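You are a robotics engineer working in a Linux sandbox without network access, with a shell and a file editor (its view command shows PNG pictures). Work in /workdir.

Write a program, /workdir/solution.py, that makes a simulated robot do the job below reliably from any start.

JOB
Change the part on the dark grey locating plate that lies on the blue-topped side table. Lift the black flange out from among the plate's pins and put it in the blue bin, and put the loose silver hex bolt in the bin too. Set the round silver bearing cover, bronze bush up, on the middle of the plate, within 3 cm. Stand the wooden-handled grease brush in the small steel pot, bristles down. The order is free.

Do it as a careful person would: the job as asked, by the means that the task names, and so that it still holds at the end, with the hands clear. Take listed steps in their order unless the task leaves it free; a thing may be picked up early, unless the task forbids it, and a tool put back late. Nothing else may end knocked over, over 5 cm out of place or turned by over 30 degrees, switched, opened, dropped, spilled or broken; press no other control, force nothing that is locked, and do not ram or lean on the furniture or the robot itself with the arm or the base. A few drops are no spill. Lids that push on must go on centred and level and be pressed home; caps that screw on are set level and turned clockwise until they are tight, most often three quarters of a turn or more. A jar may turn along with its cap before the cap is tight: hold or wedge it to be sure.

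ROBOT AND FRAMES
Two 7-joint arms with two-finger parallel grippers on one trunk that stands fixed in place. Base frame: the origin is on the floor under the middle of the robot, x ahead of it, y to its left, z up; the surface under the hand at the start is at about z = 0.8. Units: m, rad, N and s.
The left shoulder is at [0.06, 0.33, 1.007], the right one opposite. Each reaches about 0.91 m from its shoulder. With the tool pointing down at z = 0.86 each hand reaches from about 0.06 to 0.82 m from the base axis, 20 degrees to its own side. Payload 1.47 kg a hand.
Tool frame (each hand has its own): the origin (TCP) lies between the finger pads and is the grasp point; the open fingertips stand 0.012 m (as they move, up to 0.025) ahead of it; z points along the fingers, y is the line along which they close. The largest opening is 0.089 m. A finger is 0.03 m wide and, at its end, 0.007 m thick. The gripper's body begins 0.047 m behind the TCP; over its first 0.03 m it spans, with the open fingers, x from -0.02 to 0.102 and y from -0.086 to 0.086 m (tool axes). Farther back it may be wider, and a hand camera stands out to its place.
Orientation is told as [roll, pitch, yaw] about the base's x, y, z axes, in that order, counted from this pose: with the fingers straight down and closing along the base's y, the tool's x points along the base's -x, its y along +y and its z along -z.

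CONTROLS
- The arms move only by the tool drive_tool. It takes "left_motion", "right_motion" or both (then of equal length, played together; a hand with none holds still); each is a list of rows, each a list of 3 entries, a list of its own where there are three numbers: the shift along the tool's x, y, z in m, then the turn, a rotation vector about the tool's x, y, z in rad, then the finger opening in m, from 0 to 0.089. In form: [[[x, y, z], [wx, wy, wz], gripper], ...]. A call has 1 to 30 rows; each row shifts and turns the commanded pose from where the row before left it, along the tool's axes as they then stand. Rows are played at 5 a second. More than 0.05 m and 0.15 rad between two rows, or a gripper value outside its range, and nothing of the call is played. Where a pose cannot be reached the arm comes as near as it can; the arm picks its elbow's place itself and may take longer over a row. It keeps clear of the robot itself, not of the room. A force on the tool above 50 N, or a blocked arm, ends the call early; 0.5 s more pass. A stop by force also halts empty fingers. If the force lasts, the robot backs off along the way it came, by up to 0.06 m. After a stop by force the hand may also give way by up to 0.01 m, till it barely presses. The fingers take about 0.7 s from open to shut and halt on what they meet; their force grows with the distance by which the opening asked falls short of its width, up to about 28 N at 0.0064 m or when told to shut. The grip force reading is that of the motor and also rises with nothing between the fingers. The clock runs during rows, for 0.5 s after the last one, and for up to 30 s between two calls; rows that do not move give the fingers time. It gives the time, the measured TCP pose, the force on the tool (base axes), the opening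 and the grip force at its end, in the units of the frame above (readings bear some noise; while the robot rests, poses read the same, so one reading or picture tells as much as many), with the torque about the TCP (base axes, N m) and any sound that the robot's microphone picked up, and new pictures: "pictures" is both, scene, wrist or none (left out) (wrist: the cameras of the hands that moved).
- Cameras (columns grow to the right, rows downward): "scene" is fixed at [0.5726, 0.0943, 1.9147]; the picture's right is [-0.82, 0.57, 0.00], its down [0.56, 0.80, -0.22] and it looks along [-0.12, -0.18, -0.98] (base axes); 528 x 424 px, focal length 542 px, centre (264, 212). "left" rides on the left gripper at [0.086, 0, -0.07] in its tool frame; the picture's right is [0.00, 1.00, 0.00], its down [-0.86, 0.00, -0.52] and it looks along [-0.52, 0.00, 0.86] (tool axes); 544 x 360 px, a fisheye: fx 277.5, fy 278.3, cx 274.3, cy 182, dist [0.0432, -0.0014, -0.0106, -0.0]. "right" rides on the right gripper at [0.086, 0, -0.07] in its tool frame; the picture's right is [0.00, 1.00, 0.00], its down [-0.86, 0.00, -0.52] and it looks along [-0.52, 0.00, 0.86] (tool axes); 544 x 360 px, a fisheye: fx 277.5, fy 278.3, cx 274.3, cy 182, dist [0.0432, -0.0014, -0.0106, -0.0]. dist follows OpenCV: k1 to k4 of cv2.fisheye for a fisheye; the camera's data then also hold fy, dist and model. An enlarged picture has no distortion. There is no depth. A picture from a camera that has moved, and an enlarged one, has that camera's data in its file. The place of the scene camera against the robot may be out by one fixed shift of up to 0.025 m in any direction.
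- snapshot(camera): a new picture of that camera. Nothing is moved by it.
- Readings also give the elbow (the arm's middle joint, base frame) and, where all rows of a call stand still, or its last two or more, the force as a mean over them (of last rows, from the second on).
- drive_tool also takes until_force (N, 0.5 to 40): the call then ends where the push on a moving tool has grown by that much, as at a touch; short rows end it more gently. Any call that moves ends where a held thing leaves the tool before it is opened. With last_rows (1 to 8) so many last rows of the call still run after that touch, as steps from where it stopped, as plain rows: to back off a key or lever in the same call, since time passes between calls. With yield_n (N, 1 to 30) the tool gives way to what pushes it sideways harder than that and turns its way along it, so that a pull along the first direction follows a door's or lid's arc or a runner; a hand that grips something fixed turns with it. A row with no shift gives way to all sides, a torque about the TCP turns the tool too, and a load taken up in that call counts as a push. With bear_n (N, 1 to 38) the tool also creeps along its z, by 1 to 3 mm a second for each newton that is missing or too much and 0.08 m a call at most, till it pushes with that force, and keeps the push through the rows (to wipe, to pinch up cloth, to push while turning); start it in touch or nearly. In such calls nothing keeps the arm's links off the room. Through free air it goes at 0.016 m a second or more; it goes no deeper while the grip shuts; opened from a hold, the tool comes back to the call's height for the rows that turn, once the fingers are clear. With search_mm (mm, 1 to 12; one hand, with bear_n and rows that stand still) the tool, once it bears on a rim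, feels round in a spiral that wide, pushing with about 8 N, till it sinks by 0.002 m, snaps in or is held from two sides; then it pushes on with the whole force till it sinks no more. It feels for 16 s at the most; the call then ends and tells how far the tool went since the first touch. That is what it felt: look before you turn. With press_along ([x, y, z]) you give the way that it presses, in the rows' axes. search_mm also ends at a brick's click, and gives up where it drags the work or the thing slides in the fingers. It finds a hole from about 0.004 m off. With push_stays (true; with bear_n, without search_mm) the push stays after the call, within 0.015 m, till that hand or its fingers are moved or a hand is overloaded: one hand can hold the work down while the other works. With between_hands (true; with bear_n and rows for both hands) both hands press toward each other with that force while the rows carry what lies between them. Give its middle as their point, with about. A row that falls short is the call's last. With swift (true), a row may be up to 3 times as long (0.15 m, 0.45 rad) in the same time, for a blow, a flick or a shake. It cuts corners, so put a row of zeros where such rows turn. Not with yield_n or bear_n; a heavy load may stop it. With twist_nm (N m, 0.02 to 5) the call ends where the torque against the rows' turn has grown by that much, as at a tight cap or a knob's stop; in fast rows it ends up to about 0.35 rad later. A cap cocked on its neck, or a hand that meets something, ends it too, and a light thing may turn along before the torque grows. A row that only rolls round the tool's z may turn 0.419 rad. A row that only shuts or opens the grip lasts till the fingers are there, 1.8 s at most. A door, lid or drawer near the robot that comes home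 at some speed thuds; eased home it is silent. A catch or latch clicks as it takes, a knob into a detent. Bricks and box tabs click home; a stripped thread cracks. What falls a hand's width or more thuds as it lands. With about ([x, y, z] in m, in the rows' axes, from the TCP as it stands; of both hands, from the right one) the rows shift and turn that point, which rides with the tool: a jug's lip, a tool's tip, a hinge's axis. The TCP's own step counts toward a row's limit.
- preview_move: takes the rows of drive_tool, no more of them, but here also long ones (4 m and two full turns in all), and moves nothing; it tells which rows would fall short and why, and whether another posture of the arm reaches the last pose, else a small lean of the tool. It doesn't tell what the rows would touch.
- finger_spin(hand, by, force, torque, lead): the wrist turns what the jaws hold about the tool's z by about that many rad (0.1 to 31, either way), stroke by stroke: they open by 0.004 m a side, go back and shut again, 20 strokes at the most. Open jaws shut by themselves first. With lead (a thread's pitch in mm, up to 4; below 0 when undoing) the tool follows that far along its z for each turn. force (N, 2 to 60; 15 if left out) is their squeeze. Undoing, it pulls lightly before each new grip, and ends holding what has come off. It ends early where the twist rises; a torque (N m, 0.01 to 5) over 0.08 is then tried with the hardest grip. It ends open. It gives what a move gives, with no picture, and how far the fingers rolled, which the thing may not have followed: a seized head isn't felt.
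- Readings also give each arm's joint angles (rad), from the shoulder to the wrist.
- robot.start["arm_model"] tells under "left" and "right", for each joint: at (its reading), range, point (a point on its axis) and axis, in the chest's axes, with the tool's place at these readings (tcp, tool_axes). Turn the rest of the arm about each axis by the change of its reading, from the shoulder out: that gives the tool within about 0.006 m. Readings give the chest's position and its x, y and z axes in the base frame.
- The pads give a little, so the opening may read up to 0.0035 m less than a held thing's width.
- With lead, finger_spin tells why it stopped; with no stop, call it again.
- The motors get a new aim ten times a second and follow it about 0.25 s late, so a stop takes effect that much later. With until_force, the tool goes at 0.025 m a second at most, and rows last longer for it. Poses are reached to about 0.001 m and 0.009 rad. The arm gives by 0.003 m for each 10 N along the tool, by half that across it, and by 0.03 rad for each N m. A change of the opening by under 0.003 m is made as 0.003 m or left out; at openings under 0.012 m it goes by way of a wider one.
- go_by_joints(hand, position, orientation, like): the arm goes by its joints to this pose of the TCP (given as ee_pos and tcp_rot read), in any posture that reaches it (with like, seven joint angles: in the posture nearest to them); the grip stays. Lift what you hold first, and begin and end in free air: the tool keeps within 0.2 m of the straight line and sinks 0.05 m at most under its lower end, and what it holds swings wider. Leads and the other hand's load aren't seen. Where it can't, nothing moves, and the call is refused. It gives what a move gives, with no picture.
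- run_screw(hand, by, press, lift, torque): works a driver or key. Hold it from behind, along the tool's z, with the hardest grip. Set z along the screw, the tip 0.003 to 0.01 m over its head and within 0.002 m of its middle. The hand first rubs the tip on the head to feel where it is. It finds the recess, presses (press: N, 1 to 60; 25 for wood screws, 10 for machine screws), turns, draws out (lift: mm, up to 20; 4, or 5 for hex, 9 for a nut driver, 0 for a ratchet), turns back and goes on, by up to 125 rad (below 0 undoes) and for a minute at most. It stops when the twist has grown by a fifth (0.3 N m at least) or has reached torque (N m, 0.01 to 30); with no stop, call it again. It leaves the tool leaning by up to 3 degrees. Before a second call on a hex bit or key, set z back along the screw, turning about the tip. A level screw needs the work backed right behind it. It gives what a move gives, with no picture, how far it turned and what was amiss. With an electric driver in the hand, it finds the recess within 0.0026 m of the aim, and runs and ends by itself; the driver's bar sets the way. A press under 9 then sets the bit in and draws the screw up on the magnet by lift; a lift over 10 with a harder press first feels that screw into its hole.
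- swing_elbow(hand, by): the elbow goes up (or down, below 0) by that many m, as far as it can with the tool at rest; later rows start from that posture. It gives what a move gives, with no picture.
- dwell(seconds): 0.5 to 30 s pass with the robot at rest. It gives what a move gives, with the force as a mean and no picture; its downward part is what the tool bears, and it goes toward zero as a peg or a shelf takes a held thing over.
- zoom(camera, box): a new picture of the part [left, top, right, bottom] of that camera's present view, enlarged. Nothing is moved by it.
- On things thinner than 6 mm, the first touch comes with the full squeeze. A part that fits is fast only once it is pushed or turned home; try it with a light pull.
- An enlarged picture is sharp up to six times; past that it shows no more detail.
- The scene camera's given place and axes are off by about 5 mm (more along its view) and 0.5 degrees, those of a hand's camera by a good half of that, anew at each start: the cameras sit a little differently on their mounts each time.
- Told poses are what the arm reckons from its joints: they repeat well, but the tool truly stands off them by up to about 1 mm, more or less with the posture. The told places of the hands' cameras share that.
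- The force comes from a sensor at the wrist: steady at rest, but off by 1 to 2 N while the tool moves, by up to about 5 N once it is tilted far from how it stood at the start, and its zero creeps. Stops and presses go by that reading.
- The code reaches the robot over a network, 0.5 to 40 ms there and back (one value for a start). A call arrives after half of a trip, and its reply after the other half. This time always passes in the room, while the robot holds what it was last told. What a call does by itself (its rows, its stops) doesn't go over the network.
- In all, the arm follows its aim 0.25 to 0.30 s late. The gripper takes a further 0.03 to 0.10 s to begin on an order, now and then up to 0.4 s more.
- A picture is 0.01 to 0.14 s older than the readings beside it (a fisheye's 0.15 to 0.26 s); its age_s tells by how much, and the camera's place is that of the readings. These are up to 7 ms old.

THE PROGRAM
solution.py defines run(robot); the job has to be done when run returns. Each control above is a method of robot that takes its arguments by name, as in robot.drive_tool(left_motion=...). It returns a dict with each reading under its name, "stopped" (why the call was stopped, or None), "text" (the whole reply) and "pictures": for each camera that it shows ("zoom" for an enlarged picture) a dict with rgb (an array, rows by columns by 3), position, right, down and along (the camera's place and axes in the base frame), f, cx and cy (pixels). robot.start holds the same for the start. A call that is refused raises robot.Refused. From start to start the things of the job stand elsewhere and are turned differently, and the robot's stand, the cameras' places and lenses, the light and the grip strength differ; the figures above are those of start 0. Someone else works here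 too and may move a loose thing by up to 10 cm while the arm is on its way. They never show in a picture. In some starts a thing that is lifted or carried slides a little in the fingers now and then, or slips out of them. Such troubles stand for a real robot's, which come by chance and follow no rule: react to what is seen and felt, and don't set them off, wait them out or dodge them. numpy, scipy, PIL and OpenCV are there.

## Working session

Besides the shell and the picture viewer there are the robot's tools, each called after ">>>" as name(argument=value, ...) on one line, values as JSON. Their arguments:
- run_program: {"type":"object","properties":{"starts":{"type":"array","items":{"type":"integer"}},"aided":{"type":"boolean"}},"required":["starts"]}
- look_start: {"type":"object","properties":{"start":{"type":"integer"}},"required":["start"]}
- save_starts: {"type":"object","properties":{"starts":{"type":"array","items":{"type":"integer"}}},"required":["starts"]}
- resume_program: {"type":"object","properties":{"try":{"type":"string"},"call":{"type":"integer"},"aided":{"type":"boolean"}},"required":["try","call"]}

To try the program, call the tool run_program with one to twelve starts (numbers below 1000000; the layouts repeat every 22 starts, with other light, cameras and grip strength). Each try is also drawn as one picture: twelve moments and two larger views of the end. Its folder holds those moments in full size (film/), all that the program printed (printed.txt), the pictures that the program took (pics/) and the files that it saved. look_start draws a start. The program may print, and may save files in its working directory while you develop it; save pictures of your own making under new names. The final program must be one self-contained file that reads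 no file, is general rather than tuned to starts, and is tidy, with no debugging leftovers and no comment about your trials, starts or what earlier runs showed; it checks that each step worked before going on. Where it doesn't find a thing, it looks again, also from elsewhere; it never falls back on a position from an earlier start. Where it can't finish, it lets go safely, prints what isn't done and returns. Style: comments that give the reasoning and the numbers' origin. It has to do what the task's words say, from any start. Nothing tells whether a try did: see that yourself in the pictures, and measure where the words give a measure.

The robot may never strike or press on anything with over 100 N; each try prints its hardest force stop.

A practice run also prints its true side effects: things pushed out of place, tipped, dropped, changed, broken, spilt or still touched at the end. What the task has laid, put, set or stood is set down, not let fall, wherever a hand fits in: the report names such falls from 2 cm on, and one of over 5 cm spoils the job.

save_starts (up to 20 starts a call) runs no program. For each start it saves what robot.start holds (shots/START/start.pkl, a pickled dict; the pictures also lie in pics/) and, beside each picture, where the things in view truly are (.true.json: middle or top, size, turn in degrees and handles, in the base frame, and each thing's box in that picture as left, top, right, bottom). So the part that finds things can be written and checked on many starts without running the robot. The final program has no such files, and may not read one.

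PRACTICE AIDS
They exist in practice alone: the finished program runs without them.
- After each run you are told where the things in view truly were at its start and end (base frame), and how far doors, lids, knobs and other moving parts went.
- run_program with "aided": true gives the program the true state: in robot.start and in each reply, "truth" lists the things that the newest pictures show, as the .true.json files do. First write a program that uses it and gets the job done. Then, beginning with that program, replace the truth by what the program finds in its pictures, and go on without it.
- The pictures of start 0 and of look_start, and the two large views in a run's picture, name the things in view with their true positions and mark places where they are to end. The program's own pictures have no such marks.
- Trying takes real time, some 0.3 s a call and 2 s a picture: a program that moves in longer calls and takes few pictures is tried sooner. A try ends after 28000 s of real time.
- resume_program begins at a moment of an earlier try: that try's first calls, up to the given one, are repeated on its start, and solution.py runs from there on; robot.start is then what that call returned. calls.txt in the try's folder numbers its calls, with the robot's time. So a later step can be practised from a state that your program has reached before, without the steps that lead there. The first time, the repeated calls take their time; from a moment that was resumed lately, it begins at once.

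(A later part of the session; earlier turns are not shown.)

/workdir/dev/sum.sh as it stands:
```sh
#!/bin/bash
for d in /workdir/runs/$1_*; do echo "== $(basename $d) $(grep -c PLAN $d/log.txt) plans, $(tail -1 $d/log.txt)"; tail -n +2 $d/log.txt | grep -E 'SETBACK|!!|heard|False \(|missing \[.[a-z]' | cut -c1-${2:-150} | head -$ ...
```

>>> run_program(starts=[27,42,43,44,46,47,51,52,53,58,59,61], aided=true)

```text
start 27: the program ran to its end; ended at 250 s after 146 calls; force stops 0; side effects: none; picture: runs/011_start27/film.png
truly, at the start (base frame, m): dark drive flange middle [0.73, -0.1, 0.846], turned -90.0 degrees; parts bin middle [0.37, 0.117, 0.862], turned -49.0 degrees; hex bolt middle [0.326, -0.057, 0.807], turned -90.0 degrees; bearing cover middle [0.478, -0.271, 0.815], turned 113.0 degrees; dark locating plate middle [0.73, -0.1, 0.846], turned -90.0 degrees; grease brush middle [0.31, -0.205, 0.811], turned -90.0 degrees; brush pot top [0.534, -0.132, 0.804], turned -141.0 degrees; bronze bush of cover one middle [0.478, -0.271, 0.834], slid to 0.0 (shut 0.0, open 0.014); brush pot middle [0.534, -0.132, 0.84], turned -141.0 degrees
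truly, at the end (base frame, m): dark drive flange middle [0.398, 0.142, 0.836], turned -16.0 degrees; parts bin middle [0.37, 0.117, 0.862], turned -49.0 degrees; hex bolt middle [0.317, 0.069, 0.811], turned -52.0 degrees; bearing cover middle [0.731, -0.101, 0.829], turned 123.0 degrees; dark locating plate middle [0.73, -0.1, 0.846], turned -90.0 degrees; grease brush middle [0.536, -0.133, 0.886], turned 121.0 degrees; brush pot top [0.534, -0.132, 0.804], turned -141.0 degrees
truly, parts that move: bronze bush of cover one slides from 0 (shut) to 14 (open) mm: 0 at the start, 0 to 0 on the way, 0 at the end

start 42: the program ran to its end; ended at 521 s after 302 calls; force stops 0; side effects: none; picture: runs/011_start42/film.png
truly, at the start (base frame, m): dark drive flange middle [0.78, -0.05, 0.846], turned -90.0 degrees; parts bin middle [0.459, 0.104, 0.862], turned -90.0 degrees; hex bolt middle [0.376, -0.007, 0.807], turned -90.0 degrees; bearing cover middle [0.53, -0.207, 0.815], turned -12.0 degrees; dark locating plate middle [0.78, -0.05, 0.846], turned -90.0 degrees; grease brush middle [0.36, -0.155, 0.811], turned -90.0 degrees; brush pot top [0.535, -0.048, 0.804], turned 85.0 degrees; bronze bush of cover one middle [0.53, -0.207, 0.834], slid to 0.0 (shut 0.0, open 0.014); brush pot middle [0.535, -0.048, 0.84], turned 85.0 degrees
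truly, at the end (base frame, m): dark drive flange middle [0.491, 0.104, 0.836], turned -25.0 degrees; parts bin middle [0.459, 0.104, 0.862], turned -90.0 degrees; hex bolt middle [0.382, 0.103, 0.811], turned 83.0 degrees; bearing cover middle [0.783, -0.049, 0.829], turned 19.0 degrees; dark locating plate middle [0.78, -0.05, 0.846], turned -90.0 degrees; grease brush middle [0.535, -0.052, 0.886], turned 132.0 degrees; brush pot top [0.535, -0.048, 0.804], turned 85.0 degrees
truly, parts that move: bronze bush of cover one slides from 0 (shut) to 14 (open) mm: 0 at the start, 0 to 0 on the way, 0 at the end
Setback: the bolt does not stay where it was seen
Setback: the bolt does not stay where it was seen
Setback: stopped in row 14 (right hand): the held thing left the tool
Setback: the cover slipped out of the fingers

start 43: the program ran to its end; ended at 289 s after 166 calls; force stops 0; side effects: none; picture: runs/011_start43/film.png
truly, at the start (base frame, m): dark drive flange middle [0.73, -0.1, 0.846], turned -90.0 degrees; parts bin middle [0.573, 0.22, 0.862], turned -87.0 degrees; hex bolt middle [0.326, -0.057, 0.807], turned -90.0 degrees; bearing cover middle [0.516, -0.211, 0.815], turned 63.0 degrees; dark locating plate middle [0.73, -0.1, 0.846], turned -90.0 degrees; grease brush middle [0.31, -0.205, 0.811], turned -90.0 degrees; brush pot top [0.549, -0.052, 0.804], turned -73.0 degrees; bronze bush of cover one middle [0.516, -0.211, 0.834], slid to 0.0 (shut 0.0, open 0.014); brush pot middle [0.549, -0.052, 0.84], turned -73.0 degrees
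truly, at the end (base frame, m): dark drive flange middle [0.594, 0.215, 0.836], turned -95.0 degrees; parts bin middle [0.573, 0.22, 0.862], turned -87.0 degrees; hex bolt middle [0.506, 0.216, 0.811], turned -92.0 degrees; bearing cover middle [0.731, -0.101, 0.829], turned 72.0 degrees; dark locating plate middle [0.73, -0.1, 0.846], turned -90.0 degrees; grease brush middle [0.547, -0.053, 0.886], turned 130.0 degrees; brush pot top [0.549, -0.052, 0.804], turned -73.0 degrees
truly, parts that move: bronze bush of cover one slides from 0 (shut) to 14 (open) mm: 0 at the start, 0 to 0 on the way, 0 at the end

start 44: the program ran to its end; ended at 382 s after 220 calls; force stops 0; side effects: none; picture: runs/011_start44/film.png
truly, at the start (base frame, m): dark drive flange middle [0.73, -0.05, 0.846], turned -90.0 degrees; parts bin middle [0.401, 0.117, 0.862], turned -94.0 degrees; hex bolt middle [0.326, -0.007, 0.807], turned -90.0 degrees; bearing cover middle [0.494, -0.15, 0.815], turned 99.0 degrees; dark locating plate middle [0.73, -0.05, 0.846], turned -90.0 degrees; grease brush middle [0.31, -0.155, 0.811], turned -90.0 degrees; brush pot top [0.289, -0.085, 0.804], turned 129.0 degrees; brush pot middle [0.289, -0.085, 0.84], turned 129.0 degrees; bronze bush of cover one middle [0.494, -0.15, 0.834], slid to 0.0 (shut 0.0, open 0.014)
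truly, at the end (base frame, m): dark drive flange middle [0.438, 0.113, 0.836], turned -56.0 degrees; parts bin middle [0.401, 0.117, 0.862], turned -94.0 degrees; hex bolt middle [0.339, 0.121, 0.811], turned -62.0 degrees; bearing cover middle [0.731, -0.049, 0.829], turned 98.0 degrees; dark locating plate middle [0.73, -0.05, 0.846], turned -90.0 degrees; grease brush middle [0.289, -0.083, 0.886], turned -81.0 degrees; brush pot top [0.289, -0.085, 0.804], turned 129.0 degrees
truly, parts that move: bronze bush of cover one slides from 0 (shut) to 14 (open) mm: 0 at the start, 0 to 0 on the way, 0 at the end

start 46: the program ran to its end; ended at 300 s after 176 calls; force stops 0; side effects: none; picture: runs/011_start46/film.png
truly, at the start (base frame, m): dark drive flange middle [0.78, -0.1, 0.846], turned -90.0 degrees; parts bin middle [0.481, 0.119, 0.862], turned 98.0 degrees; hex bolt middle [0.376, -0.057, 0.807], turned -90.0 degrees; bearing cover middle [0.574, -0.046, 0.815], turned 179.0 degrees; dark locating plate middle [0.78, -0.1, 0.846], turned -90.0 degrees; grease brush middle [0.36, -0.205, 0.811], turned -90.0 degrees; brush pot top [0.51, -0.135, 0.804], turned -6.0 degrees; brush pot middle [0.51, -0.135, 0.84], turned -6.0 degrees; bronze bush of cover one middle [0.574, -0.046, 0.834], slid to 0.0 (shut 0.0, open 0.014)
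truly, at the end (base frame, m): dark drive flange middle [0.45, 0.113, 0.836], turned 9.0 degrees; parts bin middle [0.481, 0.119, 0.862], turned 98.0 degrees; hex bolt middle [0.553, 0.127, 0.811], turned -92.0 degrees; bearing cover middle [0.781, -0.096, 0.829], turned 28.0 degrees; dark locating plate middle [0.78, -0.1, 0.846], turned -90.0 degrees; grease brush middle [0.511, -0.135, 0.886], turned -36.0 degrees; brush pot top [0.51, -0.135, 0.804], turned -6.0 degrees
truly, parts that move: bronze bush of cover one slides from 0 (shut) to 14 (open) mm: 0 at the start, 0 to 0 on the way, 0 at the end

start 47: the program ran to its end; ended at 348 s after 201 calls; force stops 0; side effects: none; picture: runs/011_start47/film.png
truly, at the start (base frame, m): dark drive flange middle [0.78, -0.05, 0.846], turned -90.0 degrees; parts bin middle [0.45, 0.208, 0.862], turned 153.0 degrees; hex bolt middle [0.376, -0.007, 0.807], turned -90.0 degrees; bearing cover middle [0.585, -0.181, 0.815], turned -57.0 degrees; dark locating plate middle [0.78, -0.05, 0.846], turned -90.0 degrees; grease brush middle [0.36, -0.155, 0.811], turned -90.0 degrees; brush pot top [0.541, -0.055, 0.804], turned 85.0 degrees
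truly, at the end (base frame, m): dark drive flange middle [0.435, 0.173, 0.836], turned 5.0 degrees; parts bin middle [0.45, 0.208, 0.862], turned 153.0 degrees; hex bolt middle [0.484, 0.27, 0.811], turned -42.0 degrees; bearing cover middle [0.782, -0.048, 0.829], turned -26.0 degrees; dark locating plate middle [0.78, -0.05, 0.846], turned -90.0 degrees; grease brush middle [0.542, -0.055, 0.886], turned 147.0 degrees; brush pot top [0.541, -0.055, 0.804], turned 85.0 degrees
truly, parts that move: bronze bush of cover one slides from 0 (shut) to 14 (open) mm: 0 at the start, 0 to 0 on the way, 0 at the end
Setback: stopped in row 14 (left hand): the held thing left the tool
Setback: stopped in row 8 (right hand): the held thing left the tool

start 51: the program ran to its end; ended at 242 s after 144 calls; force stops 0; side effects: none; picture: runs/011_start51/film.png
truly, at the start (base frame, m): dark drive flange middle [0.73, -0.1, 0.846], turned -90.0 degrees; parts bin middle [0.452, 0.16, 0.862], turned -34.0 degrees; hex bolt middle [0.326, -0.057, 0.807], turned -90.0 degrees; bearing cover middle [0.506, -0.226, 0.815], turned 87.0 degrees; dark locating plate middle [0.73, -0.1, 0.846], turned -90.0 degrees; grease brush middle [0.31, -0.205, 0.811], turned -90.0 degrees; brush pot top [0.464, -0.099, 0.804], turned 111.0 degrees; brush pot middle [0.464, -0.099, 0.84], turned 111.0 degrees; bronze bush of cover one middle [0.506, -0.226, 0.834], slid to 0.0 (shut 0.0, open 0.014)
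truly, at the end (base frame, m): dark drive flange middle [0.475, 0.19, 0.836], turned -97.0 degrees; parts bin middle [0.452, 0.16, 0.862], turned -34.0 degrees; hex bolt middle [0.413, 0.102, 0.811], turned 177.0 degrees; bearing cover middle [0.731, -0.1, 0.829], turned 86.0 degrees; dark locating plate middle [0.73, -0.1, 0.846], turned -90.0 degrees; grease brush middle [0.467, -0.099, 0.886], turned -51.0 degrees; brush pot top [0.464, -0.099, 0.804], turned 111.0 degrees
truly, parts that move: bronze bush of cover one slides from 0 (shut) to 14 (open) mm: 0 at the start, 0 to 0 on the way, 0 at the end

start 52: the program ran to its end; ended at 289 s after 168 calls; force stops 0; side effects: none; picture: runs/011_start52/film.png
truly, at the start (base frame, m): dark drive flange middle [0.78, -0.05, 0.846], turned -90.0 degrees; parts bin middle [0.488, 0.222, 0.862], turned 108.0 degrees; hex bolt middle [0.376, -0.007, 0.807], turned -90.0 degrees; bearing cover middle [0.572, -0.213, 0.815], turned 104.0 degrees; dark locating plate middle [0.78, -0.05, 0.846], turned -90.0 degrees; grease brush middle [0.36, -0.155, 0.811], turned -90.0 degrees; brush pot top [0.567, -0.033, 0.804], turned -143.0 degrees; brush pot middle [0.567, -0.033, 0.84], turned -143.0 degrees; bronze bush of cover one middle [0.572, -0.213, 0.834], slid to 0.0 (shut 0.0, open 0.014)
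truly, at the end (base frame, m): dark drive flange middle [0.459, 0.211, 0.836], turned -45.0 degrees; parts bin middle [0.488, 0.222, 0.862], turned 108.0 degrees; hex bolt middle [0.556, 0.241, 0.811], turned -82.0 degrees; bearing cover middle [0.781, -0.052, 0.829], turned 144.0 degrees; dark locating plate middle [0.78, -0.05, 0.846], turned -90.0 degrees; grease brush middle [0.569, -0.033, 0.886], turned -31.0 degrees; brush pot top [0.567, -0.033, 0.804], turned -143.0 degrees
truly, parts that move: bronze bush of cover one slides from 0 (shut) to 14 (open) mm: 0 at the start, 0 to 0 on the way, 0 at the end

start 53: the program ran to its end; ended at 271 s after 146 calls; force stops 0; side effects: none; picture: runs/011_start53/film.png
truly, at the start (base frame, m): dark drive flange middle [0.83, -0.1, 0.846], turned -90.0 degrees; parts bin middle [0.49, 0.154, 0.862], turned -25.0 degrees; hex bolt middle [0.426, -0.057, 0.807], turned -90.0 degrees; bearing cover middle [0.613, -0.26, 0.815], turned 12.0 degrees; dark locating plate middle [0.83, -0.1, 0.846], turned -90.0 degrees; grease brush middle [0.41, -0.205, 0.811], turned -90.0 degrees; brush pot top [0.53, -0.042, 0.804], turned 139.0 degrees; brush pot middle [0.53, -0.042, 0.84], turned 139.0 degrees; bronze bush of cover one middle [0.613, -0.26, 0.834], slid to 0.0 (shut 0.0, open 0.014)
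truly, at the end (base frame, m): dark drive flange middle [0.506, 0.189, 0.836], turned -5.0 degrees; parts bin middle [0.49, 0.154, 0.862], turned -25.0 degrees; hex bolt middle [0.46, 0.093, 0.811], turned 178.0 degrees; bearing cover middle [0.83, -0.098, 0.829], turned 53.0 degrees; dark locating plate middle [0.83, -0.1, 0.846], turned -90.0 degrees; grease brush middle [0.408, -0.222, 0.811], turned -93.0 degrees; brush pot top [0.53, -0.042, 0.804], turned 139.0 degrees
truly, parts that move: bronze bush of cover one slides from 0 (shut) to 14 (open) mm: 0 at the start, 0 to 0 on the way, 0 at the end

start 58: the program ran to its end; ended at 283 s after 169 calls; force stops 0; side effects: none; picture: runs/011_start58/film.png
truly, at the start (base frame, m): dark drive flange middle [0.73, -0.1, 0.846], turned -90.0 degrees; parts bin middle [0.425, 0.148, 0.862], turned 60.0 degrees; hex bolt middle [0.326, -0.057, 0.807], turned -90.0 degrees; bearing cover middle [0.431, -0.104, 0.815], turned -14.0 degrees; dark locating plate middle [0.73, -0.1, 0.846], turned -90.0 degrees; grease brush middle [0.31, -0.205, 0.811], turned -90.0 degrees; brush pot top [0.552, -0.126, 0.804], turned 97.0 degrees; bronze bush of cover one middle [0.431, -0.104, 0.834], slid to 0.0 (shut 0.0, open 0.014); brush pot middle [0.552, -0.126, 0.84], turned 97.0 degrees
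truly, at the end (base frame, m): dark drive flange middle [0.399, 0.166, 0.836], turned -85.0 degrees; parts bin middle [0.425, 0.148, 0.862], turned 60.0 degrees; hex bolt middle [0.487, 0.112, 0.811], turned -112.0 degrees; bearing cover middle [0.731, -0.102, 0.829], turned -25.0 degrees; dark locating plate middle [0.73, -0.1, 0.846], turned -90.0 degrees; grease brush middle [0.552, -0.127, 0.886], turned -3.0 degrees; brush pot top [0.552, -0.126, 0.804], turned 97.0 degrees
truly, parts that move: bronze bush of cover one slides from 0 (shut) to 14 (open) mm: 0 at the start, 0 to 0 on the way, 0 at the end
Setback: stopped in row 4 (left hand): the held thing left the tool

start 59: the program ran to its end; ended at 286 s after 172 calls; force stops 0; side effects: none; picture: runs/011_start59/film.png
truly, at the start (base frame, m): dark drive flange middle [0.73, -0.05, 0.846], turned -90.0 degrees; parts bin middle [0.461, 0.179, 0.862], turned 160.0 degrees; hex bolt middle [0.326, -0.007, 0.807], turned -90.0 degrees; bearing cover middle [0.49, -0.213, 0.815], turned -11.0 degrees; dark locating plate middle [0.73, -0.05, 0.846], turned -90.0 degrees; grease brush middle [0.31, -0.155, 0.811], turned -90.0 degrees; brush pot top [0.47, -0.038, 0.804], turned -156.0 degrees; bronze bush of cover one middle [0.49, -0.213, 0.834], slid to 0.0 (shut 0.0, open 0.014); brush pot middle [0.47, -0.038, 0.84], turned -156.0 degrees
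truly, at the end (base frame, m): dark drive flange middle [0.452, 0.148, 0.836], turned -25.0 degrees; parts bin middle [0.461, 0.179, 0.862], turned 160.0 degrees; hex bolt middle [0.486, 0.245, 0.811], turned -32.0 degrees; bearing cover middle [0.731, -0.05, 0.829], turned -12.0 degrees; dark locating plate middle [0.73, -0.05, 0.846], turned -90.0 degrees; grease brush middle [0.47, -0.04, 0.886], turned 139.0 degrees; brush pot top [0.47, -0.038, 0.804], turned -156.0 degrees
truly, parts that move: bronze bush of cover one slides from 0 (shut) to 14 (open) mm: 0 at the start, 0 to 0 on the way, 0 at the end

start 61: the program ran to its end; ended at 291 s after 166 calls; force stops 0; side effects: none; picture: runs/011_start61/film.png
truly, at the start (base frame, m): dark drive flange middle [0.78, -0.1, 0.846], turned -90.0 degrees; parts bin middle [0.558, 0.205, 0.862], turned 101.0 degrees; hex bolt middle [0.376, -0.057, 0.807], turned -90.0 degrees; bearing cover middle [0.503, -0.201, 0.815], turned 89.0 degrees; dark locating plate middle [0.78, -0.1, 0.846], turned -90.0 degrees; grease brush middle [0.36, -0.205, 0.811], turned -90.0 degrees; brush pot top [0.466, -0.004, 0.804], turned 41.0 degrees; bronze bush of cover one middle [0.503, -0.201, 0.834], slid to 0.0 (shut 0.0, open 0.014); brush pot middle [0.466, -0.004, 0.84], turned 41.0 degrees
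truly, at the end (base frame, m): dark drive flange middle [0.529, 0.194, 0.836], turned -71.0 degrees; parts bin middle [0.558, 0.205, 0.862], turned 101.0 degrees; hex bolt middle [0.627, 0.219, 0.811], turned -82.0 degrees; bearing cover middle [0.781, -0.099, 0.829], turned 70.0 degrees; dark locating plate middle [0.78, -0.1, 0.846], turned -90.0 degrees; grease brush middle [0.465, -0.005, 0.886], turned 118.0 degrees; brush pot top [0.466, -0.004, 0.804], turned 41.0 degrees
truly, parts that move: bronze bush of cover one slides from 0 (shut) to 14 (open) mm: 0 at the start, 0 to 0 on the way, 0 at the end
```

```bash
cd /workdir; dev/sum.sh 011 140 7; tail -22 runs/011_start53/log.txt | cut -c1-150; grep -vE "follow.*None" runs/011_start42/log.txt | grep -m1 -A7 "PLAN bolt" | cut -c1-150
```

```text
== 011_start27 5 plans, 146 250.4 END cpu 47
== 011_start42 19 plans, 302 521.4 END cpu 104
116 208.5 SETBACK in transfer the bolt does not stay where it was seen
149 269.6 SETBACK in transfer the bolt does not stay where it was seen
164 300.3 heard thud
164 300.3 SETBACK in transfer stopped in row 14 (right hand): the held thing left the tool; the commanded pose is now the measured one
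227 394.4 SETBACK in transfer the cover slipped out of the fingers
240 423.0 look right cover pla 2 bin 3 fla 2 cov 15!! pot 0 bru 1 bol 2
== 011_start43 5 plans, 166 289.0 END cpu 53
 87 163.7   follow flange False (360, 544, 3)
== 011_start44 11 plans, 220 381.9 END cpu 76
== 011_start46 6 plans, 176 300.1 END cpu 56
 25  53.8   follow plate False (360, 544, 3)
== 011_start47 7 plans, 201 347.8 END cpu 64
 59 123.7   follow brush False (360, 544, 3)
 65 127.3   follow brush False (360, 544, 3)
148 262.9 heard thud
148 262.9 SETBACK in transfer stopped in row 14 (left hand): the held thing left the tool; the commanded pose is now the measured one
164 292.9 heard thud
164 292.9 SETBACK in transfer stopped in row 8 (right hand): the held thing left the tool; the commanded pose is now the measured one
== 011_start51 4 plans, 144 241.7 END cpu 46
== 011_start52 5 plans, 168 288.8 END cpu 53
== 011_start53 4 plans, 146 270.9 END cpu 43
 31  65.9   follow pot False (360, 544, 3)
 37  79.4   follow pot False (360, 544, 3)
 37  79.4 look right None pla 1 bin 7 cov 1 pot 1 bol 2 *fla 15!! [-0.022  0.     0.002] 0.0464
 39  88.5 look right None pla 1 bin 7 cov 1 pot 1 bol 1 *fla 15!! [-0.022  0.     0.002] 0.0464
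== 011_start58 6 plans, 169 283.2 END cpu 53
 37  70.4 look right bin pla 3 bin 1 cov 4 pot 3 bru 9!! bol 4 *fla 1 [-0.009 -0.     0.02 ] 0.0464
 39  76.8   follow brush False (360, 544, 3)
 43  76.8 look right bin pla 3 bin 1 cov 4 pot 3 bru 9!! bol 4 *fla 0 [-0.009 -0.001  0.02 ] 0.0464
 49  80.5 look right bin pla 3 bin 1 cov 4 pot 3 bru 9!! bol 4 *fla 1 [-0.009 -0.001  0.02 ] 0.0464
132 221.0 heard thud
132 221.0 SETBACK in transfer stopped in row 4 (left hand): the held thing left the tool; the commanded pose is now the measured one
== 011_start59 5 plans, 172 285.9 END cpu 55
142 244.0   follow bolt False (360, 544, 3)
149 258.0   follow bolt False (360, 544, 3)
152 264.3   follow bolt False (360, 544, 3)
== 011_start61 5 plans, 166 291.1 END cpu 53
 99 194.4   put False right room 8 h80 t0 [0.461 0.097 0.83 ]
101 202.7   follow bin None (360, 544, 3)
105 202.7 look right bin pla 1 bin 1 fla 2 cov 2 pot 2 *bol 2 [-0.006  0.     0.018] 0.0099
106 206.2 stop stopped in row 11 (right hand): the force on the tool changed by as much as was asked; the [([0.4612, 0.0976, 0.8296], [-0.1, 0.7, 0.2]
107 206.2   follow bin None (360, 544, 3)
111 206.2 look right bin pla 1 bin 1 fla 2 cov 2 pot 2 *bol 1 [-0.006  0.     0.018] 0.0099
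113 210.9 DONE bolt
120 220.1 survey pla 1 bin 1 fla 2 cov 2 pot 2 bol 2 missing [] []
121 220.1 PLAN cover  right room 20 h10 t42 [ 0.614 -0.261  0.838] -> right room 10 h40 t42 [ 0.829 -0.099  0.852]
123 228.1 look right cover pla 1 bin 1 fla 2 cov 1 pot 1 bol 2
125 234.3 look right cover pla 1 bin 1 fla 2 cov 1 pot 1 bol 2
127 237.6 look right cover pla 1 bin 1 fla 2 cov 1 pot 1 bol 2
130 243.1 look right None pla 1 bin 1 fla 2 pot 1 bol 2 *cov 1 [-0.01   0.001  0.011] 0.0517
131 243.1   put False right room 14 h50 t42 [ 0.828 -0.099  0.851]
133 245.9 look right plate pla 1 bin 1 fla 2 pot 1 bol 2 *cov 1 [-0.01   0.     0.011] 0.0517
135 253.5 look right plate pla 1 bin 1 fla 2 pot 1 bol 2 *cov 1 [-0.009  0.     0.01 ] 0.0517
136 256.9 stop stopped in row 11 (right hand): the force on the tool changed by as much as was asked; the [([0.8298, -0.0986, 0.8526], [0.2, 0.0, -2.2
137 256.9 look right plate pla 1 bin 1 fla 2 pot 1 bol 2 *cov 1 [-0.01  0.    0.01] 0.0517
137 256.9   put False right room 10 h50 t43 [ 0.829 -0.099  0.85 ]
139 261.2 DONE cover
146 270.9 survey pla 1 bin 1 fla 2 cov 1 pot 1 bol 2 missing [] []
146 270.9 END cpu 43
 90 151.0 PLAN bolt staged left room 10 h263 t-20 [ 0.375 -0.007  0.828] -> left room 20 h-110 t-20 [0.69  0.174 0.829]
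 92 163.9 look left bolt pla 2 bin 1 fla 1 cov 1 pot 1 bru 2 bol 1
 94 168.7 look left bolt pla 2 bin 1 fla 1 cov 1 pot 1 bru 2 bol 3
 96 171.0 PLAN bolt staged left room 14 h262 t-20 [ 0.375 -0.011  0.828] -> left room 20 h-110 t-20 [0.69  0.174 0.829]
 98 174.7 look left bolt pla 2 bin 1 fla 1 cov 1 pot 1 bru 2 bol 1
100 180.1 look left bolt pla 2 bin 1 fla 1 cov 1 pot 1 bru 2 bol 4
102 182.3 PLAN bolt staged left room 14 h278 t-20 [ 0.378 -0.012  0.828] -> left room 20 h-110 t-20 [0.69  0.174 0.829]
104 185.6 look left bolt pla 2 bin 1 fla 1 cov 1 pot 1 bru 2 bol 1
```

```bash
cd /workdir; ls; ls src dev runs; wc -l src/*.py; cat build.sh
```

```text
build.sh
dev
pics
runs
shots
solution.py
src
start0
view
dev:
cal.pkl
common.py
crops.py
data.py
ed.py
exp_head.py
grid.py
m1.py
m2.py
m3.py
o_bin.py
recs.py
sum.sh
t_bin.py
t_bin2.py
t_bolt.py
t_cal.py
t_fing.py
t_fing2.py
t_fing3.py
t_fing4.py
t_hand.py
t_held.py
t_lean.py
t_mc.py
t_plain.py
t_plan.py
t_plan2.py
t_plan3.py
t_scene.py
vis.py

runs:
003_start0
004_start0
005_start0
005_start1
005_start9
006_start0
006_start11
006_start14
006_start16
006_start2
006_start20
006_start3
006_start5
006_start7
006_start8
007_start0
007_start3
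008_start0
008_start2
008_start20
008_start3
009_start22
009_start23
009_start26
009_start27
009_start28
009_start32
009_start34
009_start35
009_start38
009_start40
009_start42
009_start43
010_start27
011_start27
011_start42
011_start43
011_start44
011_start46
011_start47
011_start51
011_start52
011_start53
011_start58
011_start59
011_start61

src:
a_shapes.py
b_vision.py
c_plan.py
d_arms.py
e_aided.py
e_world.py
f_job.py
z_spy.py
z_test.py
  209 src/a_shapes.py
  384 src/b_vision.py
  209 src/c_plan.py
  131 src/d_arms.py
  116 src/e_aided.py
  171 src/e_world.py
  329 src/f_job.py
   63 src/z_spy.py
   16 src/z_test.py
 1628 total
#!/bin/bash
cd /workdir/src; cat a_shapes.py b_vision.py c_plan.py d_arms.py e_world.py f_job.py $1 > ../solution.py; python -c "import ast;ast.parse(open('/workdir/solution.py').read())"; wc -l ../solution.py
```

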